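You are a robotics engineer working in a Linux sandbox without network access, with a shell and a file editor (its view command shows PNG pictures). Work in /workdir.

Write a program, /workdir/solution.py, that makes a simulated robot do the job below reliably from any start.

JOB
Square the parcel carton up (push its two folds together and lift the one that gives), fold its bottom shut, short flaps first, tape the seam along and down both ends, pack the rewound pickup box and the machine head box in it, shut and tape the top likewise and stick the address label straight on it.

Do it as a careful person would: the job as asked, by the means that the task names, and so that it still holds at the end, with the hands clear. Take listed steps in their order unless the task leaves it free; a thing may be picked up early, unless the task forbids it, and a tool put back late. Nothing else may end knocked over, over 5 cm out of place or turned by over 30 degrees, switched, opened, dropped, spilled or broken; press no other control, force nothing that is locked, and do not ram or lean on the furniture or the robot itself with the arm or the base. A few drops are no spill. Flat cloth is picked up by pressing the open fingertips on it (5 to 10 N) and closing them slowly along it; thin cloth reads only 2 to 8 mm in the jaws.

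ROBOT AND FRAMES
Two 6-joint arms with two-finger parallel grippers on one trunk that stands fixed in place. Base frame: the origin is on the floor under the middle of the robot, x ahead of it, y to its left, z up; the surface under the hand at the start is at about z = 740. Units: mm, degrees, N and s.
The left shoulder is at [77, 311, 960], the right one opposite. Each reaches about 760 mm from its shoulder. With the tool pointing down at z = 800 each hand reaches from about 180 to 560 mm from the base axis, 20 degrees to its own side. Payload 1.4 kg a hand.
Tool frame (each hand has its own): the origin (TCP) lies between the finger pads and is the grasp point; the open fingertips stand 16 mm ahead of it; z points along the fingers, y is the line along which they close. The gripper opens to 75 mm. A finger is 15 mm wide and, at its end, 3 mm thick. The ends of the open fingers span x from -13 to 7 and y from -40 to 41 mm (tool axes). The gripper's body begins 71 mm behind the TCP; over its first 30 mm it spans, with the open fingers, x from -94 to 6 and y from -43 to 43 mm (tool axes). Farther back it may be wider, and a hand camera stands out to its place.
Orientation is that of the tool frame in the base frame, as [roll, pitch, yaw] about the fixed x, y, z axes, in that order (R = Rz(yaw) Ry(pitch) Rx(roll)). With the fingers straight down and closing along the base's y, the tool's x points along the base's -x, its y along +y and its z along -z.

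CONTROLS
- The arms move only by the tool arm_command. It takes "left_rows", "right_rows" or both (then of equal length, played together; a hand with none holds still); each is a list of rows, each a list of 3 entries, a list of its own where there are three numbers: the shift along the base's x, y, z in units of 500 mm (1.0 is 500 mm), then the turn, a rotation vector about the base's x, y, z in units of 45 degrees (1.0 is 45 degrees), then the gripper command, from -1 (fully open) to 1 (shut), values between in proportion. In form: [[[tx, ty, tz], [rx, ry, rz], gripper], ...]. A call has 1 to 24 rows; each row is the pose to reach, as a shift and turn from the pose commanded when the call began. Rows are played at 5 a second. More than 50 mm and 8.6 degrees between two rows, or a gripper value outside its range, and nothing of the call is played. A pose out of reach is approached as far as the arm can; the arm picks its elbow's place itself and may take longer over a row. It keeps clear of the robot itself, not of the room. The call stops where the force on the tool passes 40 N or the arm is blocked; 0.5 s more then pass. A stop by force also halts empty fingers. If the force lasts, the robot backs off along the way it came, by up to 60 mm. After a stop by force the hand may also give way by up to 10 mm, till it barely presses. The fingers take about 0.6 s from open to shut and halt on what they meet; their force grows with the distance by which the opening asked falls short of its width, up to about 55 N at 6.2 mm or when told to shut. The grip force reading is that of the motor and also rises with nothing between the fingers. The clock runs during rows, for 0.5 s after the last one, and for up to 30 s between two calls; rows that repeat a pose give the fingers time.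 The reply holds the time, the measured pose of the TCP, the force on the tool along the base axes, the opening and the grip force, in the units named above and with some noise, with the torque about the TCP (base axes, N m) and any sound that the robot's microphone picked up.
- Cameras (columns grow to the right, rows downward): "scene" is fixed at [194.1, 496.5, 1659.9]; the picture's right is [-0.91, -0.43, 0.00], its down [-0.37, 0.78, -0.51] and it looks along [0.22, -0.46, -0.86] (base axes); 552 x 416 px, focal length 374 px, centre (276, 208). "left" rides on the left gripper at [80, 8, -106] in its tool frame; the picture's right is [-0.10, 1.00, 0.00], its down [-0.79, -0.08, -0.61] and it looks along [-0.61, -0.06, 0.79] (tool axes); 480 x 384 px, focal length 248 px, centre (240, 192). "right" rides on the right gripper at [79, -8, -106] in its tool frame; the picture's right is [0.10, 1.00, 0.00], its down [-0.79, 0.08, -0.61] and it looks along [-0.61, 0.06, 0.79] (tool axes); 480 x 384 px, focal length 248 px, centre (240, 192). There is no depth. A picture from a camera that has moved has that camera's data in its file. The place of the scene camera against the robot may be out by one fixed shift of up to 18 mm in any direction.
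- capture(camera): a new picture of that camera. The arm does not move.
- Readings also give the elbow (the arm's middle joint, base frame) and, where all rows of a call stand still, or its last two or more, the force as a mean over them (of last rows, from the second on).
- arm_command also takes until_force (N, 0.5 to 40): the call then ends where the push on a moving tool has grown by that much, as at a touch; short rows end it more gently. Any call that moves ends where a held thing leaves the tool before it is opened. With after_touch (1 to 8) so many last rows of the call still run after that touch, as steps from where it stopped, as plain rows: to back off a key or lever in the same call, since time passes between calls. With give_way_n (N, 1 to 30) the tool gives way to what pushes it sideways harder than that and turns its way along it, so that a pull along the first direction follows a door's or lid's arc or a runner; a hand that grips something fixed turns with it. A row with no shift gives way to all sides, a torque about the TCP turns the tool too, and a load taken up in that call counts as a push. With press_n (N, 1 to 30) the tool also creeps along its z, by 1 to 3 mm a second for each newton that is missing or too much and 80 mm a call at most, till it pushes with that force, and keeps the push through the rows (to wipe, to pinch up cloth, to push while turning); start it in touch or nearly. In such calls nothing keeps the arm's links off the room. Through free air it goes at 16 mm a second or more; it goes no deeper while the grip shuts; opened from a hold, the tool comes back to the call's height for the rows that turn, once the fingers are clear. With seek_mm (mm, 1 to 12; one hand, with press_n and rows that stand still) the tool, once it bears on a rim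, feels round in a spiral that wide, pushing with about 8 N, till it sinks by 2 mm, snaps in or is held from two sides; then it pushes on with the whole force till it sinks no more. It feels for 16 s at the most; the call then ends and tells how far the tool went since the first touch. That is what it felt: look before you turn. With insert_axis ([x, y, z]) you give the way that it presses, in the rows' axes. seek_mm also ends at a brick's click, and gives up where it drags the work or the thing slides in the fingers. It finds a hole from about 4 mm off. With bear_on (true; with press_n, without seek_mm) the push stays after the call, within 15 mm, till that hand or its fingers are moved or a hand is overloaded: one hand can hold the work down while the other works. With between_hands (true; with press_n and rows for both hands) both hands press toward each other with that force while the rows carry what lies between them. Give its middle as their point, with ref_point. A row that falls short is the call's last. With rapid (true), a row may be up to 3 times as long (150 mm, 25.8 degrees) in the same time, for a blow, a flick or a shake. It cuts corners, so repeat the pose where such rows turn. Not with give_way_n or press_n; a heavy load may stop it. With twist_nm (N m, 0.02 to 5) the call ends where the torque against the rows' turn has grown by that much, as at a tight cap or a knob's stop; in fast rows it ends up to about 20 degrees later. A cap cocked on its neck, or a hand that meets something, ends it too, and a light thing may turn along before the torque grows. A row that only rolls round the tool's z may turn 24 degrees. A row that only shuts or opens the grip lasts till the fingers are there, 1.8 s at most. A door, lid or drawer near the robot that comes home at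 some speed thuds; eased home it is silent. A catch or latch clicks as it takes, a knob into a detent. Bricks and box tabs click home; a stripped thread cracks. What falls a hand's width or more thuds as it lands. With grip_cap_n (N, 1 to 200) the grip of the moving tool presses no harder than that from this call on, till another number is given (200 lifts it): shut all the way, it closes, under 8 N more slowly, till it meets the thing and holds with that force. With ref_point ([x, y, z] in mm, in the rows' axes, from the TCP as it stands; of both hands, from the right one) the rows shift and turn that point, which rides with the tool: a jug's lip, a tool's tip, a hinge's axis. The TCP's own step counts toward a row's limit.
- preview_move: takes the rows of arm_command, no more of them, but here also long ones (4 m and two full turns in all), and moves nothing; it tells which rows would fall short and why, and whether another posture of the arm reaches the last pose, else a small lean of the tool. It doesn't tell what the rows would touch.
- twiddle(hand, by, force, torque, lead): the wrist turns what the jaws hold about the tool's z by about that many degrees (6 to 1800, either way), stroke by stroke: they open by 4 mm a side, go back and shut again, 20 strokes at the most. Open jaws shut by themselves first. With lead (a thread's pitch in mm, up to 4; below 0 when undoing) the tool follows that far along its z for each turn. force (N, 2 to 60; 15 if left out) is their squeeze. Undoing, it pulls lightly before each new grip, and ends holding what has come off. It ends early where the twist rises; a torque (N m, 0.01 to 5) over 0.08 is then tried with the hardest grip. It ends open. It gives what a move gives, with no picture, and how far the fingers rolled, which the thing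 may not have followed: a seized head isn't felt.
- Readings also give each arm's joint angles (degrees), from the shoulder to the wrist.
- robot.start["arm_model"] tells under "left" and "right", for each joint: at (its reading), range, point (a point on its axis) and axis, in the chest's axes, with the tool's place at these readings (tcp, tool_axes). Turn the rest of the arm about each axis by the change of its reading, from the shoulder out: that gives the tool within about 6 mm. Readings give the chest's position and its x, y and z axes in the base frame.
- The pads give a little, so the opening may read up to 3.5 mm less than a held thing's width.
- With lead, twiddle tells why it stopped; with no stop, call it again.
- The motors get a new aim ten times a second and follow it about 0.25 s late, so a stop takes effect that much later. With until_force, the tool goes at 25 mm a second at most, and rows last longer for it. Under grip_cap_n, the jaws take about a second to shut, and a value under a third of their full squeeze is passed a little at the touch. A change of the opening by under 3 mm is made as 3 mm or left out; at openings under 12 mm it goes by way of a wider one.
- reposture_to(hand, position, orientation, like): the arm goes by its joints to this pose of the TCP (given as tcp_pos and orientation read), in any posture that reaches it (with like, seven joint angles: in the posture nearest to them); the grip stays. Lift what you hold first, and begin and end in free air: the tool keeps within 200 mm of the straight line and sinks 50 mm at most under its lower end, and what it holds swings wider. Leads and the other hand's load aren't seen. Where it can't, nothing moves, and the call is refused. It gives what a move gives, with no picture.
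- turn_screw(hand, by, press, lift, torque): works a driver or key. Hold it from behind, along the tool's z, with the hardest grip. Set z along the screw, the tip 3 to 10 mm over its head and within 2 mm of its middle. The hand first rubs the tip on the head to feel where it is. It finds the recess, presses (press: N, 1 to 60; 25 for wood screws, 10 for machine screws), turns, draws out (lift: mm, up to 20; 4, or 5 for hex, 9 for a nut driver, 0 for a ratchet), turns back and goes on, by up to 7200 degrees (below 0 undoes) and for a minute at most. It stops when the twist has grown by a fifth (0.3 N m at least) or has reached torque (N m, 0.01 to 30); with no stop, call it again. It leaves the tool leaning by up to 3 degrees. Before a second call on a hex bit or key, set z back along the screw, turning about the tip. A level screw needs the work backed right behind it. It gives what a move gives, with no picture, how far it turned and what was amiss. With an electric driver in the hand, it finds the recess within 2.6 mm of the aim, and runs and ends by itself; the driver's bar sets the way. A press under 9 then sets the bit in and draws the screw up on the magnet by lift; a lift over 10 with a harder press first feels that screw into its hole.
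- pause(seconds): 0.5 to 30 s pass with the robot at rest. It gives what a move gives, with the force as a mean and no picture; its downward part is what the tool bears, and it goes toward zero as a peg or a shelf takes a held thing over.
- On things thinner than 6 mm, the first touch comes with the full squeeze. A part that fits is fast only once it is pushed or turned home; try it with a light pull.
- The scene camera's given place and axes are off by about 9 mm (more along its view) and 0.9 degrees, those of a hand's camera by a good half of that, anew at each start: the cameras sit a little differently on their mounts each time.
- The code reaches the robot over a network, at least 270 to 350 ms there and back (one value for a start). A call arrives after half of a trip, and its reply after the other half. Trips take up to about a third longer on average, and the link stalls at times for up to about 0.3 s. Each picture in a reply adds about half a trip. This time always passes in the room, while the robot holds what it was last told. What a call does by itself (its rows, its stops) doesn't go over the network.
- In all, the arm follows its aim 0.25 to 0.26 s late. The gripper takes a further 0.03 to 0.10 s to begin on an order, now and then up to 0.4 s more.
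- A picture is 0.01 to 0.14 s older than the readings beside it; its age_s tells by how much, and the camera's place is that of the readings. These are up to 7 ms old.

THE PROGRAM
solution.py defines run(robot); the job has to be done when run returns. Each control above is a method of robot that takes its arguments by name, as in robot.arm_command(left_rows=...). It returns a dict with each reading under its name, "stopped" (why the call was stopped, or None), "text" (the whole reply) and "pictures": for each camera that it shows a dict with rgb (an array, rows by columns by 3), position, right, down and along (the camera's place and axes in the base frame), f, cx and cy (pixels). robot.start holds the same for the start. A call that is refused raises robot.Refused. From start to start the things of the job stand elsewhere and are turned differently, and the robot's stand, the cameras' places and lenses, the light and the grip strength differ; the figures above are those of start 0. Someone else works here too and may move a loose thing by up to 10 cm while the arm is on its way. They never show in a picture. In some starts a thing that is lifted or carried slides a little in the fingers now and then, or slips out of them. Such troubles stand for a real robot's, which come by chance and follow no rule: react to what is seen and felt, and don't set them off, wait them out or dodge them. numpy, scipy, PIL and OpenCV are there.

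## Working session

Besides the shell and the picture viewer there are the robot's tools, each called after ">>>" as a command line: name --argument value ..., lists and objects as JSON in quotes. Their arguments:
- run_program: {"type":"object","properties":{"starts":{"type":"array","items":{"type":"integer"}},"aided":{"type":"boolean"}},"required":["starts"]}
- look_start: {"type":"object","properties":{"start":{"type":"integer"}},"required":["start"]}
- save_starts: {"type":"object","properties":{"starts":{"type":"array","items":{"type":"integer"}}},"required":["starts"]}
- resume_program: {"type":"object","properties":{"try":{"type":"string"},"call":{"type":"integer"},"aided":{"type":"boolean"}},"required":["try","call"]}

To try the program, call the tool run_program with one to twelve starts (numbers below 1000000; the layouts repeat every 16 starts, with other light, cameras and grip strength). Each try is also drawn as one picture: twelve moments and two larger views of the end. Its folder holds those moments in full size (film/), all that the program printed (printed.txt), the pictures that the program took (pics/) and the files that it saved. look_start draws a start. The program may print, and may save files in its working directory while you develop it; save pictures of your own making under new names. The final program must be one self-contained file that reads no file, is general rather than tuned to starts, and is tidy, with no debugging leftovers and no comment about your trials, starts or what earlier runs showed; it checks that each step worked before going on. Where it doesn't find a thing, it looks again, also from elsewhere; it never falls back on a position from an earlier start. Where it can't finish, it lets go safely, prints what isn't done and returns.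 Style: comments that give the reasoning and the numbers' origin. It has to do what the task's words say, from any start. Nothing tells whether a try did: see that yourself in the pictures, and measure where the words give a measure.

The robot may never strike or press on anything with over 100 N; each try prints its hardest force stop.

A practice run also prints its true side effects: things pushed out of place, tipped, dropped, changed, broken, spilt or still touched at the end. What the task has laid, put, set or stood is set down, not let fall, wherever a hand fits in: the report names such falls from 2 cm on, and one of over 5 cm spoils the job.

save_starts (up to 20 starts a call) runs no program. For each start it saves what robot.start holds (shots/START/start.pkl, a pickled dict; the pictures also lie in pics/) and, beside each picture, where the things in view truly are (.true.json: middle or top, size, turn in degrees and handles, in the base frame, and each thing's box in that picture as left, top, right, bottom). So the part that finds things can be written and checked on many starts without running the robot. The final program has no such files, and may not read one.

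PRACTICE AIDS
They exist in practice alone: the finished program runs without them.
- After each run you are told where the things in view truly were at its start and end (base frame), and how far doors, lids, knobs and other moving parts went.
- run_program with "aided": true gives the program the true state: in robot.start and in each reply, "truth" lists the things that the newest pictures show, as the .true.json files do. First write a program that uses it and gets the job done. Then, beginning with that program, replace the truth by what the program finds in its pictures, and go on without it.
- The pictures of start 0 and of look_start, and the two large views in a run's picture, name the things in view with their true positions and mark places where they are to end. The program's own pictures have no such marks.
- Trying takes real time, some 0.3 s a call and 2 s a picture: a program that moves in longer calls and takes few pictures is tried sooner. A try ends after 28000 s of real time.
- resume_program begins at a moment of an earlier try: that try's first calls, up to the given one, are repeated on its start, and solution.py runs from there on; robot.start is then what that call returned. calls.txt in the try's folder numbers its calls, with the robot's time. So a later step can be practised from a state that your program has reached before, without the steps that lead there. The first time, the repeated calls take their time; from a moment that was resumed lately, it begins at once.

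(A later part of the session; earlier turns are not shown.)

```bash
cd /workdir; cat job.py | sed -n 1,600p
```

```text
from watch import *


# ---------------------------------------------------------------- grips and ways

def handle_grip(lean, along, turn):
    """The hand in the gun's frame, its jaws across the handle."""
    return Pose(V(along, 34.5, 0), exp(-Y * lean) @ DOWN @ Rz(turn))


CARRYING, TAPING = [handle_grip(lean, -212, 0) for lean in (10, 20, 30)], handle_grip(22, -195, 180)


def box_grip(lean, roll, along, turn, aslant=0):
    """The hand in the frame of a box's top, its jaws across the box."""
    return Pose(heading(turn) * along - Z * 5, exp(X * aslant) @ tool(turn, lean, roll))


# Grips with which the hand, seen from above, is short enough for the carton.
PACKING_GRIPS = [(*grip, turn) for grip in [(16, 180, 0), (30, 0, 15), (38, 0, 22), (45, 0, 28)] for turn in (0, 180)]


def taping(carton, along, up, tilt):
    """The gun with its roller on the seam's line, its handle rising by tilt toward where it goes."""
    t = carton.R[:, 0]
    return Pose(carton.top(along, 0, up), frame(cross(Z, t), -t * cos(tilt) - Z * sin(tilt)))


def at_tip(point, R, force=0 * Z, opening=0, tip=TIP):
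    """The way that brings this point of the tool to a place, where it exerts a force."""
    return Way(point - R @ tip, R, opening, wrench(force, R @ tip))


def backed(way, by, opening=None):
    """The same way, drawn back along the fingers."""
    return Way(way.p - way.R[:, 2] * by, way.R, way.opening if opening is None else opening, FREE)


def raised(way, by, opening=None):
    return Way(way.p + Z * by, way.R, way.opening if opening is None else opening, FREE)


def fold_rise(flat, angle):
    """How far the right fold has swung when the walls stand at this angle; flat, they stand at 2 degrees."""
    return (flat.R[:, 0] * (cos(angle) - 1) + Z * max(sin(angle) - sin(2), 0)) * 150


def fold_way(flat, hand, option, fold, angle, newtons=0, down=0):
    """A fingertip at a fold of the lying carton. The left hand is shut, and leans away from the
    rising wall; the right one has the fold between its fingers."""
    (tilt, skew, _), side = option, 1 if hand == 'left' else -1
    if hand == 'left':
        tilt, opening = np.interp(angle, (45, 90), (tilt, 44)), 0
    else:
        fold, opening = fold + fold_rise(flat, angle), np.interp(angle, (12, 60), (18, 32))
    inward = flat.R[:, 0] * side
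    R = tool(azimuth(inward), tilt, -90 * side) @ exp(Y * skew)
    return at_tip(fold, R, inward * newtons - Z * down, opening, V(0, -opening / 2 * np.sign(R[2, 1]), 16))


def fold_path(flat, hand, angle, *option):
    """The left fingertip is set down 22 mm off its fold, and the right one brings the carton to it."""
    stations = [(-135, angle), (-135, 70), (-135, 100)] if hand == 'left' else [(288, angle), (222, angle), (241, 45), (241, 90), (241, 135)]
    return [fold_way(flat, hand, option, flat.p + flat.R @ V(x, option[2], 5), angle) for x, angle in stations]


def fold_cost(hand, tilt, skew, off):
    return abs(tilt - (24 if hand == 'left' else 32)) / 2 + abs(skew) / 1.5 + abs(off) / 15


def pushed(flat, point, by, tip):
    """Where a push leaves the flat carton. Off its middle the inner fingertip alone bears, and turns it;
    the friction is taken to act 115 mm from the middle."""
    middle, R = flat.p + flat.R[:, 0] * 75, flat.R
    for _ in range(4):
        r, u = R @ tip, by / 4
        v = (115 ** 2 * u + r * (r @ u)) / (115 ** 2 + r @ r)
        middle, R = middle + v, Rz(np.degrees(cross(r, v)[2]) / 115 ** 2) @ R
    return Pose(middle - R[:, 0] * 75, R)


class Job(Watcher):
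    def __init__(self, robot):
        super().__init__(robot)
        self.held, self.hold = dict.fromkeys(HANDS), None  # what each hand carries; the hand's pose on it
        self.holding = False  # the left hand keeps the long flaps shut
        self.gun_home = self.label_on = None
        self.pinched, self.fetched, self.done = set(), set(), []
        self.above = 10  # the right fingertip has to meet the flat carton's upper layer, which is 3.5 mm thick

    # ------------------------------------------------------------ squaring up

    def best_pushes(self, *skip):
        """The pushes, two at the most, that bring the flat carton to where its folds are easiest to get at."""
        boxes, origin = self.room('carton', 'board', *skip) + grown(BODY, 12), Pose(0 * Z, np.eye(3))
        options = grid((16, 24, 32), (-14, 0, 14), (-30, 0))
        paths = {hand: [fold_path(origin, hand, 2, *option) for option in options] for hand in HANDS}
        costs = {hand: np.array([fold_cost(hand, *option) / 2 for option in options]) for hand in HANDS}
        outline = np.array(grid(np.linspace(-113, 263, 9), np.linspace(-ON_FLAPS, ON_FLAPS, 7), (5,)))

        def gap(flat):
            return clearance(flat.p + outline @ flat.R.T, 0, self.room('carton', *skip), 0)

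        def ease(flat):
            merits = []
            for hand in HANDS:
                placed = [[Way(*within(flat, way), way.opening) for way in path] for path in paths[hand]]
                merits.append((np.minimum(self.rate(hand, placed, boxes, self.things['board']), 16) - costs[hand]).max())
            # It must stay on the table, and far enough out to be taken by its near flap later.
            cramped = max(self.edge + 110 - (flat.p + flat.R[:, 0] * 75)[0], 0) / 2 + max(410 - flat.p[0], 0) / 5
            return min(merits) + sum(merits) / 5 - cramped - max(min(gap(self.flat), 25) - gap(flat), 0)

        def pushes(flat):
            for way, half, length in (-Y, ON_FLAPS, 130), (Y, ON_FLAPS, 130), (X, 188, 60):
                for off in -length, 0, length:
                    edge = -way * half + np.cross(Z, way) * off
                    point, tip = flat.p + flat.R @ (X * 75 + edge), (edge - np.cross(Z, way) * np.sign(off) * 37) * (off != 0)
                    if self.push_plan(point, flat.R @ way * 70, rated=True) > 5:
                        yield from ((point, flat.R @ way * by, tip) for by in (40, 75, 110))

        def tried(before, flat):
            after = [(before + [push], pushed(flat, *push)) for push in pushes(flat)]
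            return [(ease(flat) - sum(2.5 + np.linalg.norm(push[1]) / 60 for push in plan), plan, flat) for plan, flat in after]

        plans = [(ease(self.flat), [], self.flat)]
        if plans[0][0] < 15:
            firsts = sorted(tried([], self.flat), key=lambda plan: -plan[0])
            plans += firsts + [plan for _, *first in firsts[:5] for plan in tried(*first)]
        return max(plans, key=lambda plan: plan[0])

    def push_plan(self, edge, by, rated=False):
        """Ways that set both open fingertips behind an edge and push it along."""
        out, low = -unit(by), edge[2] < TABLE + 10

        def pushing(tilt, roll):
            return [at_tip(edge + out * gap + Z * up, tool(azimuth(out), tilt, roll), -Z * newtons * low, 75)
                    for gap, up, newtons in [(28, 40, 0), (28, 4, 0), (26, 0, 2), (by @ out, 0, 1), (20 + by @ out, 40, 0)]]

        # The fin must not be what meets the edge.
        options = grid(range(0, 41, 8), (0,)) + grid(range(0 if low else -32, 41, 8)[:6 if low else 1], (180,))
        around = self.room('carton', 'board'), self.things['board']
        if rated:
            return self.rate('right', [pushing(*option)[1:4:2] for option in options], *around).max()
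        return pushing(*self.plan('right', pushing, options, *around, lambda tilt, roll: abs(tilt - 8) / 8))

    def push(self, edge, by):
        ways, before = self.push_plan(edge, by), self.whereabouts('carton').p
        self.go('right', ways[0])
        self.confirm('carton', 'right')
        self.move('right', *[way._replace(p=way.p + self.whereabouts('carton').p - before) for way in ways], step=12)

    def square_up(self):
        for _ in range(3 * (self.angle < 12)):
            plan = self.best_pushes()[1]
            if not plan:
                break
            self.push(*plan[0][:2])
            self.flat = pushed(self.flat, *plan[0])
            self.things['carton'] = tube(self.flat, self.angle)
            self.find('carton')
        self.push_open()
        self.find('carton')

    def push_open(self):
        """Pushes the folds together and lifts the right one, which gives."""
        option = {}
        for hand in HANDS:
            def pushing(*option):
                return fold_path(self.flat, hand, self.angle, *option)

            option[hand] = self.plan(hand, pushing, grid(range(12, 41, 4), range(-18, 19, 6), (-30, -15, 0, 15)),
                                     self.room('carton', 'board') + grown(BODY, 12), self.things['board'],
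                                     functools.partial(fold_cost, hand))
            self.go(hand, raised(pushing(*option[hand])[0], 45))
        self.confirm('carton', *HANDS)
        if self.carton:
            return
        right, first = self.flat.R[:, 0], self.angle
        inward = {'left': right, 'right': -right}
        fold = {h: fold_path(self.flat, h, first, *option[h])[0].p - fold_way(self.flat, h, option[h], 0 * Z, first).p for h in HANDS}

        def both(*stages, step=8):
            """Stages: the walls' angle, the push, and how hard the right hand bears down."""
            self.move_both(*[[fold_way(self.flat, h, option[h], fold[h], angle, newtons, down if h == 'right' else 4)
                              for angle, newtons, down in stages] for h in HANDS], step=step)

        def tips():
            ends = {h: self.pose(h)[0] + self.pose(h)[1] @ V(0, -self.want[h].opening / 2 * np.sign(self.want[h].R[2, 1]), 16)
                    for h in HANDS}
            return {'left': ends['left'], 'right': ends['right'] - fold_rise(self.flat, first)}

        def width():
            return np.linalg.norm(tips()['right'] - tips()['left'])

        def level():
            fold['right'][2] += .7 * (height - tips()['right'][2])

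        # The left fingertip stands on the table, against the lower layer. The right one has to meet the
        # upper layer, 9 to 12 mm up: only so has the push a lever, of 5 mm, on the creases.
        flat = first < 12
        both((first, 0, 0))
        for h in HANDS:
            fold[h][2] = TABLE - 2
        both((first, 0, 4 * flat))
        self.note(f'closing {tips()["left"][2]:.0f} {tips()["right"][2]:.0f}')
        fold = tips()
        height = fold['right'][2] = fold['right'][2] + flat * (self.above - 3 * sin(option['right'][0]))
        both((first, 0, 0), (first, 0, 0))
        # A push made before both tips touch would swing the right one up over the card.
        for step in 14, 12, 10, 8, 8, 8, 8, 8, 8:
            before = width()
            level()
            fold['right'] += inward['right'] * step
            both((first, 0, 0), step=4)
            if before - width() < step / 2 and width() < 395:
                break
        self.note(f'closing {width():.0f} {tips()["right"][2] - height:.1f}')
        self.stretch = .1
        for newtons in (4, 8, 13, 17, 20) if flat else (3,):
            if newtons < 10:
                level()
            for h, tip in tips().items():
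                fold[h] += inward[h] * ((tip - fold[h]) @ inward[h] + 2 * (newtons < 15))
            both((first, newtons, 0), (first, newtons, 0))
            self.note(f'closing {newtons} {width():.0f} {tips()["right"][2] - height:.1f}')
            # The arms give by about a millimetre for each newton.
            if flat and (width() < 338 - newtons or tips()['right'][2] > height + 6.5):
                self.above -= 1.2
                raise Trouble('a fingertip has slipped over its fold')
        if flat:
            before = width()
            for angles in (3, 6, 10), (14, 18), (22, 26):
                both(*[(angle, newtons, -1) for angle in angles])
                self.note(f'closing lift {before - width():.0f}')
                if before - width() > 7:
                    break
            else:
                self.above += 1.4
                raise Trouble('the carton has not opened')
        both(*[(angle, newtons, 0) for angle, newtons in [(34, 9), (44, 5), (58, 4), (72, 3), (84, 3)] if angle > first])
        self.note('opened')

        # The creases spring back by 47 degrees, so the walls are bent on to their stop at 135. The left hand
        # has to make way for that; the right one bears down, so that the table holds the carton.
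        both((92, 3, 4), (102, 2.5, 10))
        self.note('upright')
        self.move('left', Way(push=FREE))
        away = self.want['left'].p + unit((BASE['left'] - self.want['left'].p) * V(1, 1, 0)) * 70 - right * 40 + Z * 130
        self.move('left', backed(self.want['left'], 25), Way(away), step=25)
        self.move('right', *[fold_way(self.flat, 'right', option['right'], fold['right'], *stage)
                             for stage in [(110, 1.5, 10), (120, 1, 9), (128, 1, 8), (137, 1, 10), (137, 1, 10)]], step=7)
        self.note('overbent')
        last = [fold_way(self.flat, 'right', option['right'], fold['right'], angle) for angle in (125, 105, 85)]
        self.move('right', *[raised(way, up) for way, up in zip(last, (5, 12, 25))], raised(last[-1], 60), step=12)
        self.flat, self.angle = Pose(self.flat.p - right * 10, self.flat.R), 87
        self.things['carton'] = grown(tube(self.flat, self.angle), 15)

    # ------------------------------------------------------------ turning the carton

    def stand_up(self):
        """Lifts the lying carton by its upper flap and stands it on the work spot, that flap's end up."""
        shape, forward = self.carton[2:], heading(self.seam - 90)
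        # With its flaps open below, it hangs less steeply than it is held, and lands beyond the aim.
        goal = self.spot - forward * (HALF[1] + CARD / 2 + self.carton.foot - ON_BOTTOM)

        def standing_up(along, skew, sign, raised_by, bent, tilts=(0, 25, 50, 70, 90)):
            edge, az = self.carton.at(0, HALF[1] + CARD / 2, -self.carton.foot), azimuth(self.carton.R[:, 0])
            ways = []
            for tilt in tilts:
                k = np.clip((tilt - 8) / 56, 0, 1)
                lift = np.interp(tilt, (0, 20, 64, 74), (0, 15, 15, 0))
                carton = tipped(edge + (goal - edge) * k + Z * lift, az + (self.seam - az) * k, tilt, *shape)
                ways.append(carton.pinch('far', np.interp(tilt, (0, 70), (-raised_by, bent)), along, skew, sign))
            return ways

        def stand(*option):
            ways = standing_up(*option)
            level = Way(self.carton.pinch('far', -5, *option[:3]).p, ways[0].R, 75, FREE)
            return [backed(level, 55), level, *ways, ways[-1]._replace(p=ways[-1].p + forward * 15 + Z * 25)]

        def cost(along, skew, sign, raised_by, bent):
            return abs(along) / 8 + abs(skew) / 15 + raised_by / 5 + bent / 3

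        options = grid((-25, 0, 25), range(-45, 46, 15), (1, -1), (20, 32, 44), (0, 8, 16))
        touched = [[self.carton.flap_box('far', 0)]] * 2 + [[]] * 6
        for _ in range(2):
< truncated lines 287-344 >
... 25), step=20)
        self.carton = self.on_spot()
        self.things['carton'] = [self.carton.block()]

    def off_spot(self, mm, degrees):
        """Whether the carton stands too far off for the arms. Two drags in a row will do."""
        turn = azimuth(self.carton.R[:, 0]) - azimuth(BASE['left'] - self.carton.c) - 1
        return ((np.linalg.norm(self.carton.c - self.on_spot().c) > mm or abs(turn) > degrees)
                and self.done[-2:] != ['bring_to_spot'] * 2)

    def bring_to_spot(self):
        def dragging(side, skew, sign):
            ways = [carton.pinch(side, self.flaps[side], 0, skew, sign) for carton in (self.carton, self.on_spot())]
            return [raised(ways[0], 45, 60), *ways, raised(ways[1], 45, 60)]

        option = self.plan('right', dragging, grid(('near', 'far'), range(-45, 46, 15), (1, -1)), self.room('carton'),
                           cost=lambda side, skew, sign: abs(skew) / 15 + max(self.flaps[side] - 15, 0))
        self.go('right', dragging(*option)[0])
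        self.confirm('carton', 'right')
        self.move('right', *[way._replace(opening=60) for way in dragging(*option)[:2]], step=15)
        self.pinch('right')
        self.pinched.add(option[0])
        self.drag(dragging(*option)[2])
        self.find('carton')

    def swing(self, az):
        """Turns the carton to the right on the table: pushed at its left end, it pivots on the right one."""
        def swinging(skew, tilt, roll):
            pivot, contact = self.carton.top(-105, 0), self.carton.top(92, HALF[1] + CARD / 2 + 3, -22)
            return [at_tip(pivot + Rz(angle) @ (contact - pivot), tool(az - 80 + skew, tilt, roll))
                    for angle in np.linspace(7, az - azimuth(self.carton.R[:, 0]), 5)]

        option = self.plan('right', swinging, grid((-30, 0, 30), (20, 30, 40), (-90, 0, 90)), self.room('carton'),
                           [[self.carton.block(CARD)]] + [[]] * 4, lambda skew, tilt, roll: abs(skew) / 10 + abs(tilt - 30) / 5)
        self.go('right', raised(swinging(*option)[0], 40))
        self.confirm('carton', 'right')
        ways, carton = swinging(*option), self.carton
        self.move('right', raised(ways[0], 40), *ways, step=9)
        self.move('right', backed(ways[-2], 10), raised(ways[-2], 50), step=20)
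        self.carton = carton._replace(c=carton.at(-105, 0, 0) + heading(az) * 105, R=Rz(az))
        self.things['carton'] = grown([self.carton.block(CARD)], 10)
        self.find('carton')

    def roll_over(self):
        """Lays the carton on its far wall. It hangs from two pads on its end walls, near the upper
        near edge, and turns between them by its own weight. Only the pads grip on card, not the
        fingers' backs, so each hand is open and bears with the inner edge of its lower fingertip."""
        pivot, last_az = V(0, HALF[1] + CARD / 2 - 22, ON_BOTTOM - 1 - 36), 102
        edge, arm = self.spot - heading(last_az - 90) * 70, pivot + V(0, HALF[1] + CARD / 2, ON_FLAPS)

        def course():
            start, az, high = self.carton.at(*pivot), azimuth(self.carton.R[:, 0]), TABLE + np.linalg.norm(arm) + 18
            landing = [edge + Rz(last_az) @ exp(X * angle) @ arm for angle in (52, 62, 72, 81, 90)]
            return [(start, az), (start + Z * 25, az), (V(*start[:2], high) + heading(az - 90) * 30, az),
                    (V(*landing[0][:2], high), last_az), *[(p, last_az) for p in landing[1:]]]

        def pad(hand, option, station, gap=0, newtons=0, lift=0):
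            (swing, roll), (p, az) = option, station
            out = heading(az) * (1 if hand == 'left' else -1)
            R = exp(heading(az) * swing) @ tool(azimuth(-out), 48, roll)
            return at_tip(p + out * (HALF[0] + CARD / 2 + gap), R, Z * lift - out * newtons, 75,
                          V(0, 37.5 * np.sign(R[:, 1] @ out), 16))

        grips, stations = {}, course()
        for hand in HANDS:
            def rolling(*option):
                return [pad(hand, option, stations[0], 25), *[pad(hand, option, s) for s in stations[::2]],
                        pad(hand, option, stations[-1], 25)]

            grips[hand] = self.plan(hand, rolling, grid(range(-50, 21, 10), (90, -90)), self.room('carton'),
                                    cost=lambda swing, roll: abs(swing + 15) / 10)
            self.go(hand, pad(hand, grips[hand], stations[0], 25))
        self.confirm('carton', *HANDS)
        stations = course()

        def both(*stages, step=10):
            self.move_both(*[[pad(h, grips[h], *stage) for stage in stages] for h in HANDS], step=step, turn=3)

        both((stations[0], 0, 0), (stations[0], 0, 7), step=7)
        self.note('squeezed')
        both(*[(s, 0, 7, 1.3) for s in stations[1:3]], step=7)
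        self.note('lifted')
        both((stations[3], 0, 7, 1.3))
        self.note('carried')
        both(*[(s, 0, 7, .5) for s in stations[4:]], ((stations[-1][0] - Z * 5, last_az), 0, 7), step=8)
        self.note('laid')
        both((stations[-1], 0, 0), (stations[-1], 25, 0), ((stations[-1][0] + Z * 40, last_az), 35, 0), step=15)
        self.carton = tipped(edge + heading(last_az - 90) * (ON_FLAPS + ON_BOTTOM), last_az, 0, ON_BOTTOM,
                             -self.carton.skew)
        self.flaps = dict.fromkeys(SIDES, 0)
        self.allow_for_carton()
        self.find('carton')

    # ------------------------------------------------------------ folding shut

    def card(self, *skip):
        """The standing carton's walls and flaps."""
        return self.carton.walls() + [self.carton.flap_box(side, angle)
                                      for side, angle in self.flaps.items() if side not in skip]

    def bending(self, side, angle, along, skew, sign, moment):
        """Turns a long flap in a pinch, with the crease's moment (N m), and holds the carton down by its hinge."""
        way, (hinge, F) = self.carton.pinch(side, angle, along, skew, sign), self.carton.flap(side, 0)
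        force = -Z * 3 if angle > 0 else -Z * 7 + F[:, 1] * moment / .16
        return way._replace(push=wrench(force, hinge + self.carton.R[:, 0] * along * .8 - way.p)
                            + np.r_[0, 0, 0, F[:, 0] * moment])

    def flare(self, side):
        """A long flap that leans in by 2.5 degrees stops the short ones dead, so one that has been
        pinched is bent outward. It springs back to about a third."""
        def flaring(*option):
            ways = [self.carton.pinch(side, angle, *option) for angle in (self.flaps[side], -26, -10)]
            return [backed(ways[0], 50, 50), *ways, backed(ways[-1], 50, 45)]

        hand = 'left' if side == 'far' else 'right'
        options = grid((75,), range(-75, -29, 15), (1, -1)) if side == 'far' else grid((0, -50), range(-45, 46, 15), (1, -1))
        self.things['carton'] = self.card()
        option = self.plan(hand, flaring, options, self.room('carton') + self.arm(OTHER[hand]), self.card(side))
        self.go(hand, flaring(*option)[0])
        self.confirm('carton', hand)
        self.move(hand, *[way._replace(opening=50) for way in flaring(*option)[:2]], step=15)
        self.pinch(hand)
        self.move(hand, *[self.bending(side, angle, *option, moment) for angle, moment in
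                          [(self.flaps[side], 0), (-10, -.2), (-18, -.24), (-26, -.26)]], step=8, turn=4)
        self.note('flared')
        self.move(hand, self.bending(side, -10, *option, 0), turn=6)
        self.let_go(hand)
        self.flaps[side], self.things['carton'] = -8, self.card()
        self.pinched.discard(side)
        self.find('carton')

    def fold_far(self):
        """Pushes the far flap shut with the left fingertip while the right hand holds the carton. The tip
        slides on card, so it pushes along the flap's normal, and never gets far ahead of the flap."""
        carton, first = self.carton, self.flaps['far']
        hinge, inward = carton.flap('far', 0)[0], carton.R[:, 1]

        def way(option, angle, newtons=0):
            az, tilt, roll, rise = option
            R = tool(azimuth(inward) + az, tilt * (1 - rise * np.clip(angle / 90, 0, 1)), roll)
            return at_tip(hinge + carton.flap('far', angle)[1] @ V(0, 3, 60) + carton.R[:, 0] * 60, R,
                          -carton.flap('far', max(angle - 10, 0))[1][:, 1] * newtons)

        angles = np.linspace(first - 24, 90, 5)

        def folding(*option):
            return [way(option, angle) for angle in angles]

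        options = grid(range(-90, 91, 15), (30, 40, 50, 60), range(-150, 181, 30), (0, .3, .6))
        touched = [self.card('far') + [carton.flap_box('far', max(angle, first))] for angle in angles]
        option = self.plan('left', folding, options, self.room('carton') + self.arm('right'), touched,
                           lambda *option: np.linalg.norm(log(way(option, 90).R @ self.straddle(0, 0, 18).R.T)) / 20)
        self.things['carton'] = self.card()
        self.go('left', way(option, first - 24))
        self.against('left', [way(option, first - 8), way(option, first + 4, 3), way(option, first + 14, 5)])
        newtons, angle = 5, first
        while newtons < 10:
            tip = self.pose('left')[0] + self.pose('left')[1] @ TIP - hinge - self.error('right')[0] * V(1, 1, 0)
            before, angle = angle, np.degrees(np.arctan2(tip @ inward, tip[2])) + 3
            self.note(f'closing far {angle:.0f} {newtons}')
            if angle > 76:
                break
            newtons += angle < before + 7
            self.against('left', [way(option, min(angle + 20, 90), newtons)], step=6)
        else:
            raise Trouble('the far flap does not fold')
        self.against('left', [way(option, 90, 6)], step=6)
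        self.flaps['far'] = 90
        self.note('folded far')

    def flap_way(self, side, option, angle, tilt, by_tip, force=0 * Z):
        """The right hand on a flap: with its tip on the face, or with the sloping back of its fingers on the edge."""
        extra, yaw, lean, off = option
        (hinge, F), inward = self.carton.flap(side, angle), -self.carton.R @ SIDES[side]
        R = exp(inward * lean) @ tool(azimuth(inward) + yaw, tilt + extra)
        point, radius = (V(0, 0, 16), by_tip) if by_tip else (V(-26, 0, -11), FLAP)
        return at_tip(hinge + F @ V(off, 2, radius), R, inward * force[0] + Z * force[2], tip=point)

    def fold_short(self, side):
        """A level push on a flap slides or shears the open carton, and a fingertip slips on a steep one.
        So the back of the fingers bears down on the flap's edge, which also holds the carton to the table,
        and then rolls onto its tip. Bent on to 124 degrees, the flap stays at 68."""
        # Angle of the flap, tilt of the hand, the tip's distance from the hinge; level and downward force.
        stages = [(0, -14, 0, 0, 0), (5, -14, 0, 2, 5.5), (15, -14, 0, 1.4, 5.3), (28, -18, 0, .7, 5),
                  (45, -27, 0, .3, 4.5), (62, -36, 0, 0, 4.5), (80, -38, 0, 0, 5.5), (88, -34, 46, 0, 5.5),
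                  (98, -26, 52, 0, 5.5), (110, -16, 57, -.3, 5.2), (124, -8, 60, -.6, 5)]

        def ways(option, stages):
            return [self.flap_way(side, option, *stage[:3], V(stage[3], 0, -stage[4])) for stage in stages]

        def folding(*option):
            return [raised(ways(option, stages[:1])[0], 25), *ways(option, stages[::2])]

        options = grid((-6, 0, 6), (-24, -12, 0, 12), range(-30, 31, 6), range(-30, 31, 10))
        option = self.plan('right', folding, options, self.room('carton') + self.arm('left'),
                           [self.carton.flap_box(other, self.flaps[other]) for other in ('near', 'far')],
                           lambda extra, yaw, lean, off: abs(extra) / 3 + abs(yaw) / 8 + abs(lean) / 10 + abs(off) / 15)
        self.things['carton'] = self.card()
        self.go('right', folding(*option)[0])
        self.confirm('carton', 'right')
        rest = [stage for stage in stages if stage[0] >= self.flaps[side] - 12]
        first = ways(option, rest)[0]._replace(push=FREE)
        self.move('right', raised(first, 25), first, *ways(option, rest[:-4]), step=7, turn=4)
        self.note('folding 80')
        self.move('right', *ways(option, rest[-4:]), step=7, turn=4)
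        self.note('folded ' + side)
        back = ways(option, [(106, -8, 60, 0, 0), (90, -8, 60, 0, 0)])
        self.move('right', *back, raised(back[-1], 70), step=15)
        self.flaps[side] = 65
        self.things['carton'] = self.card()
        self.find('carton')
        if self.flaps[side] < 50:
            self.pinched = {other for other in ('near', 'far') if self.flaps[other] > -3}

    def fold_near(self):
        """Like a short flap, with a crease half as long again. The far flap ends the first go at 60 degrees."""
        by_edge = [(0, -8, 0, 0, 0), (5, -8, 0, 4, 8), (15, -8, 0, 3.2, 8), (28, -10, 0, 2, 7.5), (44, -14, 0, 1.3, 6),
                   (60, -18, 0, .8, 5.5)]
        by_tip = [(28, 14, 64, 0, 0), (40, 14, 64, 1.6, 1.6), (54, 16, 63, 2.2, 3.4), (70, 20, 61, 1.5, 4.6),
                  (90, 26, 58, .3, 6)]

        def ways(option, stages):
            return [self.flap_way('near', option, *stage[:3], V(stage[3], 0, -stage[4])) for stage in stages]

        def folding(*option):
            return [raised(ways(option, by_edge[:1])[0], 25), *ways(option, by_edge[1::2] + by_tip[::2])]

        options = grid((0, 6, 12), (-15, 0, 15), range(-30, 31, 6), range(-80, 11, 10))
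        left = self.arm('left', self.want['left'], self.straddle(0), self.straddle(0, 0, 18))
        option = self.plan('right', folding, options, self.room('carton') + left,
                           [self.carton.flap_box('far', self.flaps['far'])],
                           lambda extra, yaw, lean, off: extra / 3 + abs(yaw) / 8 + abs(lean) / 6 + abs(off + 30) / 15)
        self.things['carton'] = self.card()
        self.go('right', folding(*option)[0])
        self.against('right', ways(option, by_edge), step=7)
        self.note('folding 60')
        start = ways(option, by_tip)[0]
        self.against('right', [raised(self.want['right'], 8), raised(self.want['right'], 45), raised(start, 25), start], step=15)
        self.note('folding 28')
        self.against('right', ways(option, by_tip[:3]), step=6)
        self.note('folding 54')
        self.against('right', ways(option, by_tip[3:]), step=6)
        self.flaps['near'] = 90
        self.note('folded near')

    def let_go(self, hand):
        self.move(hand, Way(push=FREE))
        self.grip(hand, 45)
        self.move(hand, backed(self.want[hand], 60), step=15)

    def shut(self):
        """Folds the long flaps over the short ones; ends with the left hand across the seam."""
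        # The carton slides at 1 N, so the left hand holds it by the far flap's corner.
        def corner(skew, sign):
            ways = [self.carton.pinch('far', angle, 88, skew, sign) for angle in (self.flaps['far'], 45)]
            return [backed(ways[0], 55, 50), *ways]
```

```bash
cd /workdir; cat aided.py; for s in 96 97 98 100 101 102 104 105 108 111; do echo "#### $s"; grep -E "(== step|TROUBLE|FAILED|DONE)" runs/092_start$s/log.txt | cut -c1-200 | tail -n 14; done
```

```text
"""dev: the job with logs, checkpoints and recorded pictures; the truth, if given, is only compared"""
import os, pickle, glob, time, json, traceback, re
from job import *
from vs import true_places, true_carton
np.set_printoptions(precision=0, suppress=True, linewidth=220)
def I(v): return '['+' '.join(f'{x:.0f}' for x in v)+']'
class Stop(BaseException): pass
class Shadow(Job):
    said={}; n=0; clock=0; step='survey'; until=None; t0=0
    def __init__(s,robot):
        s.truth={t['name']:t for t in robot.start.get('truth') or []}; s.seen={}; super().__init__(robot)
    def call(s,name,**k):
        s.n+=1; r=super().call(name,**k); s.clock=r.get('time',s.clock)
        for t in r.get('truth') or []: s.truth[t['name']]=t; s.seen[t['name']]=s.n
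        if name=='arm_command':
            x=[l for l in r['text'].split('\n') if not l.startswith(('left_','right_','chest','time','left joints','right joints'))]
            if len(x)==1 and set(re.findall(r'\w+',x[0]))=={'heard','rip'}: s.rip=True
            elif x or r['stopped']: s.say(f'  #{s.n} !',' '.join(x)[:200] or r['stopped'])
        if name=='capture':
            cam=k['camera']; d=dict(pic=r['pictures'][cam],cam=cam,tag=s.__dict__.pop('tag','view'),step=s.step,n=s.n,pose={h:s.pose(h) for h in HANDS},reading={h:s.reading(h) for h in HANDS},opening={h:s.opening(h) for h in HANDS},truth=r.get('truth'),
               state=copy.deepcopy({k:v for k,v in s.__dict__.items() if k not in('robot','reply','truth','seen','said')}))
            os.makedirs('rec',exist_ok=True); pickle.dump(d,open(f'rec/{s.n:04d}.pkl','wb'))
        return r
    def say(s,*a):
        with open('log.txt','a') as f: print(*a,file=f)
    def brief(s):
        T=s.truth; t=T.get('parcel carton',{})
        a=' '.join(f"{n[14]}{n.split()[3][0].upper()}={x['now']:.0f}" for n,x in sorted(T.items()) if n.startswith('parcel carton ') and 'now' in x and not n.endswith(('back wall','right wall')) and abs(x['now'])>2.5)
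        i=T.get('parcel carton inside',{})
        a+=' RIP'*s.__dict__.pop('rip',False)
        return f"{a} in{I(i.get('top',[]))} y{i.get('yaw',0):.0f} t{t.get('tilt',0):.0f}"
    def note(s,tag,*more):
        word=tag.split()[0]; fresh=word in s.shots and s.truth
        for c in s.shots.get(word,()) if fresh else (): s.tag=tag; s.call('capture',camera=c)
        s.say(f"#{s.n} t{s.reply['time']:.0f} {tag}",*[I(m) if isinstance(m,np.ndarray) else m for m in more],*[f"{h[0]}:e{I(s.error(h)[0])}F{I(s.exerted(h))}o{s.opening(h):.0f}" for h in HANDS if s.want[h] is not s.said.get(h) and tag!='roll'],'| '+s.brief() if fresh else 'RIP'*s.__dict__.pop('rip',False)); s.said=dict(s.want)
    shots={k:('scene',) for k in('flattened','latched','folded','shut','hanging','lifted','laid','over','peeled','released','held')}
    def planned(s,hand,path,option,score):
        s.say('   plan',hand,path.__name__,tuple(x if isinstance(x,str) else int(x) for x in option),round(score)); super().planned(hand,path,option,score)
    def sighted(s,name,f):
        T={n:t for n,t in s.truth.items() if s.seen.get(n,0)>s.n-4}; e=''
        try:
            if name=='tape':
                g=s.truth['red tape gun']; c=np.array(g['centre'],float); d=np.array(g['handles'][0])-c; H=s.held_gun(); G=exp(np.degrees(cross(unit(H.R@V(-89,-17,0)),unit(d))))@H.R
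                t=true_carton(s.truth,s.carton); e='true %.0f'%((c+G@V(142,-51.5,0)-H.p-V(*(t[:2]-s.carton.c[:2]),0))@H.R[:,2])
            else:
                t=true_carton(T,s.postures()[0][0]) if name=='carton' and s.fix is not None else true_places(T)[name]
                e=f.values-t; e[2]=wrap(e[2],180); e='err'+I(e if name!='carton' or f.values[4:].any() and abs(f.values[4:]).max()>1 else e[:4])
        except Exception: pass
        if s.fix is not None or not sure(f,20): s.say(f"   see #{s.n} {name} {len(f.views)}v {I(f.values)} {e} o{f.outline:.2f} i{f.inside:.2f} s{f.seen:.2f}"+(f" e{f.error[:2].max():.0f}" if f.error[:2].max()>3 else ''))
    def begin(s,step):
        s.step=step[0].__name__+''.join(' '+a.split()[0] for a in step[1:] if isinstance(a,str))+str(s.taped+1)
        d=dict(s.__dict__); d.pop('robot'); d['reply']={k:v for k,v in s.reply.items() if k!='pictures'}; d['next']=(step[0].__name__,*step[1:])
        pickle.dump(d,open(f"ck_{s.step.replace(' ','_')}_{s.n}_t{s.clock:.2f}.pkl",'wb'))
        s.say(f"== {s.step} call {s.n} t{s.reply['time']:.0f} real {time.time()-s.t0:.0f} |",s.brief())
        if s.step==s.until: raise Stop
    def troubled(s,t):
        tb=[f'{x.name}:{x.lineno}' for x in traceback.extract_tb(t.__traceback__)[1:] if x.name not in('play','move','move_both')]
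        s.say('  TROUBLE',str(t)[:110],'@',' '.join(tb))
def main(robot,cls=Shadow,**attrs):
    resumed=robot.start.get('time',1)>=.01; b=cls.__new__(cls) if resumed else cls(robot); first=None
    if resumed:
        k=os.getcwd().split('_')[-1]; T=robot.start['time']; f=min(sorted(glob.glob(f"/workdir/runs/*_{k}/ck_*.pkl"),key=os.path.getmtime)[::-1],key=lambda f:round(abs(float(f.split('_t')[-1][:-4])-T),2))
        Job.__init__(b,robot); b.__dict__.update(pickle.load(open(f,'rb'))); b.robot=robot; b.until=None; first=(getattr(b,b.next[0]),*b.next[1:]); b.say('resumed',f)
    b.__dict__.update(attrs); b.t0=time.time()
    try:
        if not resumed:
            b.survey(); b.choose_spot(); b.say('spot',I(b.spot),'edge',round(b.edge))
            try:
                P=true_places(b.truth); b.say('survey err',*[f"{n.split()[0]}{I(V(*(b.whereabouts(n).p[:2]-P[n][:2]),wrap(azimuth(b.whereabouts(n).R[:,0])-P[n][2],180)))}" for n in P if n not in('board','leaflet')])
            except Exception: pass
        b.work(first); b.say('DONE t',b.reply['time'],b.brief()); print('done')
    except Stop: pass
    except Exception as e:
        b.say('FAILED',traceback.format_exc()[-500:] if not isinstance(e,Trouble) else e); print('failed in',b.step)
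    b.say('bias',*[np.round(b.bias[h][:9],1).tolist() for h in HANDS])
    return b
#### 96
  TROUBLE the left hand finds no free way @ pack:958 put_box:897 go:74
  TROUBLE the left hand finds no free way @ pack:958 put_box:897 go:74
  TROUBLE the left hand finds no free way @ pack:958 put_box:897 go:74
  TROUBLE the left hand finds no free way @ pack:958 put_box:897 go:74
FAILED pack does not succeed
#### 97
  TROUBLE the roller has left the seam @ tape:759 lay_strip:863 roll:802
FAILED ile "/workdir/aided.py", line 13, in call
#### 98
  TROUBLE the machine head box does not go down @ regroup:1149 let_go_safely:1144 put_box:903
  TROUBLE the machine head box does not go down @ regroup:1149 let_go_safely:1144 put_box:903
  TROUBLE the machine head box does not go down @ regroup:1149 let_go_safely:1144 put_box:903
  TROUBLE the machine head box does not go down @ regroup:1149 let_go_safely:1144 put_box:903
  TROUBLE the machine head box does not go down @ regroup:1149 let_go_safely:1144 put_box:903
  TROUBLE the machine head box does not go down @ regroup:1149 let_go_safely:1144 put_box:903
  TROUBLE the machine head box does not go down @ regroup:1149 let_go_safely:1144 put_box:903
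  TROUBLE the machine head box does not go down @ regroup:1149 let_go_safely:1144 put_box:903
  TROUBLE the machine head box does not go down @ regroup:1149 let_go_safely:1144 put_box:903
  TROUBLE the machine head box does not go down @ regroup:1149 let_go_safely:1144 put_box:903
  TROUBLE the machine head box does not go down @ regroup:1149 let_go_safely:1144 put_box:903
  TROUBLE the machine head box does not go down @ regroup:1149 let_go_safely:1144 put_box:903
  TROUBLE the machine head box does not go down @ regroup:1149 let_go_safely:1144 put_box:903
FAILED regroup does not succeed
#### 100
  TROUBLE the tape has torn @ tape:759 lay_strip:874
  TROUBLE the tape has torn @ tape:759 lay_strip:874
  TROUBLE the tape has torn @ tape:759 lay_strip:874
  TROUBLE the tape has torn @ tape:759 lay_strip:874
  TROUBLE the tape has torn @ tape:759 lay_strip:874
FAILED tape does not succeed
#### 101
  TROUBLE the rewound pickup box does not go down @ pack:958 put_box:903
  TROUBLE the rewound pickup box does not go down @ pack:958 put_box:903
  TROUBLE the rewound pickup box does not go down @ pack:958 put_box:903
  TROUBLE the rewound pickup box does not go down @ pack:958 put_box:903
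FAILED pack does not succeed
#### 102
  TROUBLE the left hand finds no free way @ pack:958 put_box:897 go:74
  TROUBLE the left hand finds no free way @ pack:958 put_box:897 go:74
  TROUBLE the left hand finds no free way @ pack:958 put_box:897 go:74
  TROUBLE the right hand has missed the flap @ stand_up:303 pinch:331
  TROUBLE the right hand has missed the flap @ stand_up:303 pinch:331
  TROUBLE the right hand has missed the flap @ stand_up:303 pinch:331
  TROUBLE the right hand has missed the flap @ stand_up:303 pinch:331
FAILED stand_up does not succeed
#### 104
  TROUBLE a fingertip has slipped over its fold @ square_up:161 push_open:229
  TROUBLE the right hand finds no free way @ pack:948 bring_near:999 take_box:884 go:74
  TROUBLE stopped in row 4 (right hand): the held thing left the tool; the commanded pose is now the measured one @ pack:948 bring_near:1000 put_box:897 go:72
  TROUBLE stopped in row 1 (right hand): the held thing left the tool; the commanded pose is now the measured one @ pack:956 go:72
  TROUBLE the tape has torn @ tape:759 lay_strip:874
  TROUBLE the tape has torn @ tape:759 lay_strip:874
  TROUBLE the tape has torn @ tape:759 lay_strip:874
  TROUBLE the tape has torn @ tape:759 lay_strip:874
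  TROUBLE the tape has torn @ tape:759 lay_strip:874
FAILED tape does not succeed
#### 105
  TROUBLE stopped in row 12 (right hand): the force on the tool passed its limit at 43 N (the readings are from after th @ pack:958 put_box:898
  TROUBLE the rewound pickup box does not go down @ pack:958 put_box:903
  TROUBLE the tape has torn @ tape:759 lay_strip:874
  TROUBLE the tape has torn @ tape:759 lay_strip:874
  TROUBLE the tape has torn @ tape:759 lay_strip:874
  TROUBLE the tape has torn @ tape:759 lay_strip:874
  TROUBLE the tape has torn @ tape:759 lay_strip:874
FAILED tape does not succeed
#### 108
  TROUBLE stopped in row 4 (right hand): the arm was blocked (hand on something outside); the commanded pose is now the  @ square_up:161 push_open:224 both:184
  TROUBLE stopped in row 4 (left hand): the arm was blocked (hand on something outside); the commanded pose is now the m @ square_up:161 push_open:233 both:184
  TROUBLE a fingertip has slipped over its fold @ square_up:161 push_open:229
  TROUBLE stopped in row 3 (left hand): the arm was blocked (hand on something outside); the commanded pose is now the m @ square_up:161 push_open:224 both:184
  TROUBLE stopped in row 6 (left hand): the held thing left the tool; the commanded pose is now the measured one @ flare:466
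  TROUBLE the tape has torn @ tape:759 lay_strip:874
  TROUBLE the tape has torn @ tape:759 lay_strip:874
  TROUBLE the tape has torn @ tape:759 lay_strip:874
  TROUBLE the tape has torn @ tape:759 lay_strip:874
  TROUBLE the tape has torn @ tape:759 lay_strip:874
FAILED tape does not succeed
#### 111
  TROUBLE stopped in row 4 (left hand): the held thing left the tool; the commanded pose is now the measured one @ pack:948 bring_near:1000 put_box:897 go:72
  TROUBLE the right hand finds no free way @ stand_up:297 go:74
  TROUBLE the right hand has missed the flap @ stand_up:303 pinch:331
  TROUBLE the right hand has missed the flap @ stand_up:303 pinch:331
  TROUBLE the right hand has missed the flap @ stand_up:303 pinch:331
FAILED stand_up does not succeed
```

```bash
cd /workdir; sed -n 600,900p job.py
```

```text
        option = self.plan('left', corner, grid((-55, -65, -75), (1, -1)), self.room('carton'),
                           [self.carton.flap_box('near', 0)], lambda skew, sign: abs(skew + 65) / 5)
        self.go('left', corner(*option)[0])
        self.confirm('carton', 'left')
        carton, t = self.carton, self.carton.R[:, 0]
        self.move('left', *[way._replace(opening=50) for way in corner(*option)[:2]], step=15)
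        self.pinch('left')
        self.move('left', Way(push=wrench(-Z * 3)))
        self.note('corner')

        # A long flap jams on short ones that stand up. The finger's fin is long enough to hold
        # both down, till the far flap has come over them.
        def fin(yaw, lean, off, up, newtons=0):
            along = Rz(yaw) @ t
            R = exp(-along * lean) @ tool(azimuth(along), 42, 180)
            p = carton.at(0, off, HALF[2] - 2 + up) + along * 57 - R @ V(-7, 0, 16)
            return Way(p, R, 0, wrench(-Z * newtons, R @ V(-50, 0, -22)))

        def flattening(*option):
            return [fin(*option, up) for up in (75, 40, -4)]

        touched = [carton.flap_box('near', 0), carton.flap_box('far', 40)]
        fins = self.plan('right', flattening, grid(range(-24, 13, 6), range(0, 31, 5), range(-8, 25, 4)),
                         self.room('carton') + self.arm('left'), touched, lambda yaw, lean, off: abs(yaw) / 8 + lean / 8)
        self.go('right', fin(*fins, 75))
        self.move('right', fin(*fins, 40), fin(*fins, -4, 4), step=10)
        self.note('flattened')

        def turned(angle, moment):
            return self.bending('far', angle, 88, *option, moment)

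        self.move('left', *[turned(angle, .22) for angle in (10, 20, 32, 42)], step=8, turn=4)
        self.move('right', fin(*fins[:2], fins[2] + 5, 20), fin(*fins[:2], fins[2] + 10, 75), step=15)
        self.move('left', turned(45, .25), turn=4)
        self.flaps.update(left=86, right=86, far=45)
        self.note('latched')

        self.fold_near()
        press = self.want['right']
        self.move_both([turned(45, 0)._replace(push=FREE), turned(25, 0)._replace(push=FREE)],
                       [press._replace(push=wrench(-Z * 11, press.R @ TIP))], turn=5)
        self.flaps['far'] = 25
        self.let_go('left')
        self.fold_far()

        # A finger that slid over the seam would catch on the near flap's edge, so it comes down from above.
        self.move_both([self.straddle(6, 0, 18, opening) for opening in (0, 14, 22, 30, 38, 44, 50, 50)]
                       + [self.straddle(7), self.straddle(16)], [self.want['right']], step=4, turn=5)
        self.move('right', Way(push=FREE))
        self.move('right', backed(raised(self.want['right'], 30), 40), step=20)
        self.note('shut')
        if self.error('left')[0][2] > 9:
            raise Trouble('the long flaps are not down')
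        self.flaps = dict.fromkeys(SIDES, 90)
        self.things['carton'], self.holding, self.seam_held = [carton.block(CARD)], True, False

    # ------------------------------------------------------------ the tape gun

    def gun_way(self, gun, force=0 * Z):
        hand = within(gun, self.hold)
        return Way(*hand, 0, wrench(force, gun.p - hand.p))

    def held_gun(self):
        return within(Pose(*self.pose('right')), inverse(self.hold))

    def take_gun(self, grip):
        self.go('right', backed(Way(*within(self.gun, grip), 60), 60))
        self.confirm('gun', 'right')
        way = Way(*within(self.gun, grip), 60)
        self.move('right', backed(way, 60), backed(way, -3), step=15)
        self.grip('right', 0)
        hold = within(inverse(self.gun), Pose(*self.pose('right')))
        self.hold = Pose(V(hold.p[0], grip.p[1], hold.p[2]), grip.R)
        self.gun_home = self.gun_home or self.gun
        self.carry('right', 'gun', 22, GUN_BALLS, GUN_WEIGHT, GUN_MIDDLE)
        self.shift('right', Z * 35, step=10)
        self.note('gun taken')

    def carry(self, hand, name, width, balls, newtons, middle):
        """Checks the grip, and from now on allows for the thing's size and weight."""
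        if not -6 < self.opening(hand) - width < 5:
            self.lost.add(name)
            raise Trouble(f'the {hand} hand has missed the {name}')
        self.held[hand], self.load[hand] = name, (newtons, (middle - self.hold.p) @ self.hold.R)
        self.carries[hand] = (balls[:, :3] - self.hold.p) @ self.hold.R, balls[:, 3]
        self.things.pop(name, None)
        self.landmarks.pop(name, None)

    def unload(self, hand, pose):
        """Takes note that what the hand has carried now lies here."""
        name = self.held[hand]
        self.held[hand], self.load[hand], self.carries[hand] = None, (0.0, 0 * Z), None
        self.put(name, *pose.p[:2], azimuth(pose.R[:, 0]), pose.p[2])
        del self.landmarks[name]

    def put_gun(self, gun):
        way = self.gun_way(gun)
        self.go('right', raised(way, 35))
        self.move('right', raised(way, 8), raised(way, -2), step=7)
        self.unload('right', gun)
        self.move('right', way, way)
        self.grip('right', 60)
        self.move('right', backed(way, 65, 60), step=20)
        self.look_at('gun', 'right')
        self.note('gun put')

    def rate_gun(self, grip, *places):
        ways = [Way(*within(gun, grip), 60) for gun in places]
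        return self.rate('right', [ways + [backed(way, 60) for way in ways]], self.room('gun'))[0]

    def move_gun(self, goal):
        self.take_gun(max([*CARRYING, TAPING], key=lambda grip: min(self.rate_gun(grip, self.gun, goal), 15)))
        self.put_gun(goal)

    def turn_gun(self):
        """The wrist can hold the gun to the seam only with the camera toward its nose, and can't
        take it like that as it lies. So the gun is first turned to lie across the arm."""
        carrying = next((grip for grip in CARRYING if ik('right', *within(self.gun, grip))[1] > 16), CARRYING[-1])
        handle, flat = within(self.gun, carrying).p, self.best_pushes('gun')[2]
        spare = [Box(self.spot, Rz(self.seam), (227, 157, 400)),
                 Box(flat.p + flat.R @ V(243, 0, 0), flat.R, (80, 200, 400))]

        def laid(dx, dy, yaw):
            return Pose(handle + V(dx, dy, 0) - Rz(yaw) @ carrying.p, Rz(yaw))

        def turning(*option):
            return [Way(*within(laid(*option), grip), 60) for grip in (carrying, TAPING)]

        def cost(dx, dy, yaw):
            gun = laid(dx, dy, yaw)
            balls = gun.p + GUN_BALLS[:, :3] @ gun.R.T
            return (np.hypot(dx, dy) / 40 + max(20 - clearance(balls, GUN_BALLS[:, 3], self.room('gun'), 0), 0) * 2
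                    + max(80 - clearance(balls, GUN_BALLS[:, 3], spare, 0), 0)
                    + max(self.edge + 15 - balls[0, 0], 0))

        options = grid(range(-100, 61, 20), range(-220, 61, 20), range(-20, 91, 10))
        self.gun_rest = laid(*self.plan('right', turning, options, self.room('gun'), cost=cost))
        self.take_gun(carrying)
        self.put_gun(self.gun_rest)

    def straddle(self, newtons, up=0, lean=0, opening=50):
        """The left hand, open, on both long flaps; when it leans, on the far one alone."""
        R = exp(self.carton.R[:, 0] * lean) @ tool(azimuth(-self.carton.R[:, 0]), 42)
        tip = V(0, -opening / 2 * np.sign(R[:, 1] @ self.carton.R[:, 1]), 16)
        way = at_tip(self.carton.top(60, -21, up), R, -Z * newtons, opening, tip)
        return way if lean else way._replace(push=wrench(-Z * newtons, R @ TIP))

    def tape(self):
        """Takes the gun, lays a strip and puts the gun down. A strip that breaks off is laid anew."""
        if not self.held['right']:
            self.take_gun(TAPING)
        if self.seam_held:
            self.go('right', self.gun_way(taping(self.carton, -170, 40, 80)))
            self.find('carton', ['left'])
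            self.go('left', self.straddle(0, 35))
            self.move('left', self.straddle(0), self.straddle(16), step=10)
        self.stretch = .1
        try:
            self.lay_strip()
        except Trouble:
            self.leave_seam()
            raise
        self.stretch, self.holding = .06, False
        self.taped += 1
        self.put_gun(self.gun_rest)
        self.find('carton')

    def leave_seam(self):
        """Drawn well away, the tape tears off."""
        gun = self.held_gun()
        along = (gun.p - self.carton.c) @ self.carton.R[:, 0]
        if self.opening('right') > 10:
            away = self.carton.R[:, 0] * np.sign(along) * 30 * (abs(along) > 105)
            self.move('right', Way(self.pose('right')[0] + away, push=FREE), step=15)
        if self.seam_held:
            self.move('left', Way(push=FREE))
            self.move('left', raised(self.want['left'], 30), step=15)
            self.park('left', self.carton.c)
        if self.opening('right') > 10:
            self.shift('right', Z * max((self.carton.top(0, 0, 90) - gun.p)[2], 0), step=20)

    def lay_strip(self):
        """Up the right end, along the seam and down the left end, while the left hand holds the carton.
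        The tape sticks under 5 N, and tears if the roller skips some 30 mm."""
        self.look_at('carton', 'left')
        carton, t = self.carton, self.carton.R[:, 0]
        side, end = cross(Z, t), HALF[0] + CARD / 2 + ROLLER
        aim = V(0, 0, 0)

        def at(along, up, tilt, force=0 * Z):
            gun = taping(carton, along, up, tilt)
            return self.gun_way(Pose(gun.p + aim, gun.R), force)

        def place():
            return (self.held_gun().p - aim - carton.top(0, 0)) @ carton.R

        def roll(*ways, astray=32):
            stopped = self.against('right', ways)
            self.note('roll', place(), self.exerted('right', -self.hold.p @ self.hold.R) @ carton.R)
            wanted = within(Pose(*self.want['right'][:2]), inverse(self.hold)).p
            if stopped or np.linalg.norm(self.held_gun().p - wanted) > astray or np.linalg.norm(aim) > 50:
                raise Trouble('the roller has left the seam')

        def align():
            aside = self.tape_aside(self.held_gun())
            if aside is not None:
                aim[:] -= side * ((aside + aim) @ side)

        self.go('right', at(-end - 30, -55, 80))
        align()
        self.sounds = []
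        roll(at(-end - 15, -55, 80))
        roll(at(-end, -55, 80), at(-end, -55, 80, t * 6.5))
        wall = t * (place()[0] + end)
        aim += wall
        roll(at(-end, -38, 80, t * 6.5 + Z), at(-end, -18, 80, t * 6.5 + Z))
        if not self.heard('rip'):
            raise Trouble('the tape does not stick')
        # The roller may bear down only once it is over the corner.
        roll(at(-end, -8, 79, t * 5 + Z), at(-end, 3, 78, t * 3 + Z))
        while place()[0] < -end + 11:
            roll(at(-end + 6, ROLLER + 2, 76, t * 2), at(-end + 12, ROLLER + 1, 75, t * 1.5))
            aim += (t + Z) * 3 * (place()[0] < -end + 11)
        roll(at(-end + 15, ROLLER, 74, t - Z * 2), at(-end + 15, ROLLER, 74, t - Z * 6))
        aim += Z * (place()[2] - ROLLER) - wall * .7
        roll(at(-75, ROLLER, 72, t - Z * 5.5), at(-40, ROLLER, 70, t - Z * 5.5))
        if not self.heard('rip'):
            raise Trouble('the tape does not stick')
        align()

        # The tape now holds the flaps, and the left hand makes way: it holds the carton down beside the seam.
        self.seam_held = True
        ahead = [at(along, up, tilt, force) for along, up, tilt, force in
                 [(-40, ROLLER, 70, -Z * 5), (20, ROLLER, 60, -Z * 5), (70, ROLLER, 48, -Z * 5), (100, ROLLER, 42, -Z * 4),
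                  (end + 6, ROLLER, 41, t - Z * 4), (end, -55, 37, -t * 6), (end + 30, -58, 70, 0 * Z)]]
        guns = [box for way in ahead for box in gun_boxes(within(Pose(*way[:2]), inverse(self.hold)))]

        def pressing(along, off, az, tilt, roll):
            return [at_tip(carton.top(along, -off, up), tool(az, tilt, roll), -Z * 16 * (not up)) for up in (30, 0)]

        options = grid((0, 25, 50), (58,), range(-135, -59, 15), (35, 45, 55, 65), range(-120, 61, 30))
        option = self.plan('left', pressing, options, self.room('carton') + guns + grown(self.arm('right', *ahead), 8),
                           [carton.block(CARD)], lambda along, off, az, tilt, roll: along / 8 + tilt / 20, then=ahead)
        above, press = pressing(*option)
        self.move('left', Way(push=FREE))
        self.move('left', raised(self.want['left'], 30), step=15)
        self.go('left', above)
        self.move('left', press._replace(push=FREE), press, step=10)
        self.note('held down')

        roll(*[at(along, ROLLER, tilt, t - Z * 5.5) for along, tilt in [(0, 64), (40, 55), (75, 47)]])
        roll(at(90, ROLLER, 43, t - Z * 4))
        # The far corner is felt for: there the roller drops, on an arc about the wrist. Pressed to
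        # the wall before it touches, it would swing back up on that arc.
        aim += Z * (place()[2] - ROLLER)
        for along in np.arange(97, end + 30, 6):
            roll(*[at(along, ROLLER, 41, t - Z * 4)] * 2, astray=55)
            if place()[2] < ROLLER - 6:
                break
        aim += t * (along - 2 - (end - ROLLER))
        roll(at(end + 10, -13, 39), at(end - 2, -13, 38))
        for newtons in 1.5, 3, 6:
            roll(at(end - 2 * (newtons < 2), -13, 37, -t * newtons))
            aim += t * (place()[0] - end) - Z * max(place()[2] + 13, 0)
        roll(at(end, -28, 37, -t * 6 - Z), at(end, -42, 37, -t * 6 - Z))
        torn = self.heard('snap')
        # Raising the handle brings the blade down on the tape.
        for tilt in 37, 46, 53, 60, 68:
            roll(at(end, -52, tilt, -t * 6))
            if self.heard('snap'):
                break
        roll(at(end, -52, tilt), at(end + 40, -52, tilt))
        if torn:
            raise Trouble('the tape has torn')
        self.move('left', Way(push=FREE))
        self.move('left', above, step=15)
        self.park('left', carton.c)
        self.move('right', at(end + 40, 60, tilt), at(0, 80, 75), step=25)
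        self.note('taped')

    # ------------------------------------------------------------ packing

    def take_box(self, hand, name, grip):
        self.go(hand, self.taking(hand, self.goods[name], grip)[0])
        self.confirm(name, hand)
        self.move(hand, *self.taking(hand, self.goods[name], grip)[:2], step=12)
        self.grip(hand, GOODS[name][1] - 8)
        self.hold = box_grip(*grip[:4])  # a box that is taken aslant comes straight in the jaws
        corners = np.array(grid((-.5, .5), (-.5, .5), (-1, 0), (0,))) * (*GOODS[name], 0)
        self.carry(hand, name, GOODS[name][1], corners, BOX_WEIGHT, corners.mean(0)[:3])
        self.move(hand, Way(self.taking(hand, self.goods[name], grip)[2].p), step=15)
        self.note('box taken')

    def put_box(self, hand, course, opening=75):
        ways = [Way(*within(box, self.hold), self.want[hand].opening, FREE) for box in course]
        way = ways[-1]
        self.go(hand, ways[0])
        self.move(hand, *ways[:-1], raised(way, 20), step=18)
        self.move(hand, raised(way, -4), step=6)
        self.note('box down')
```

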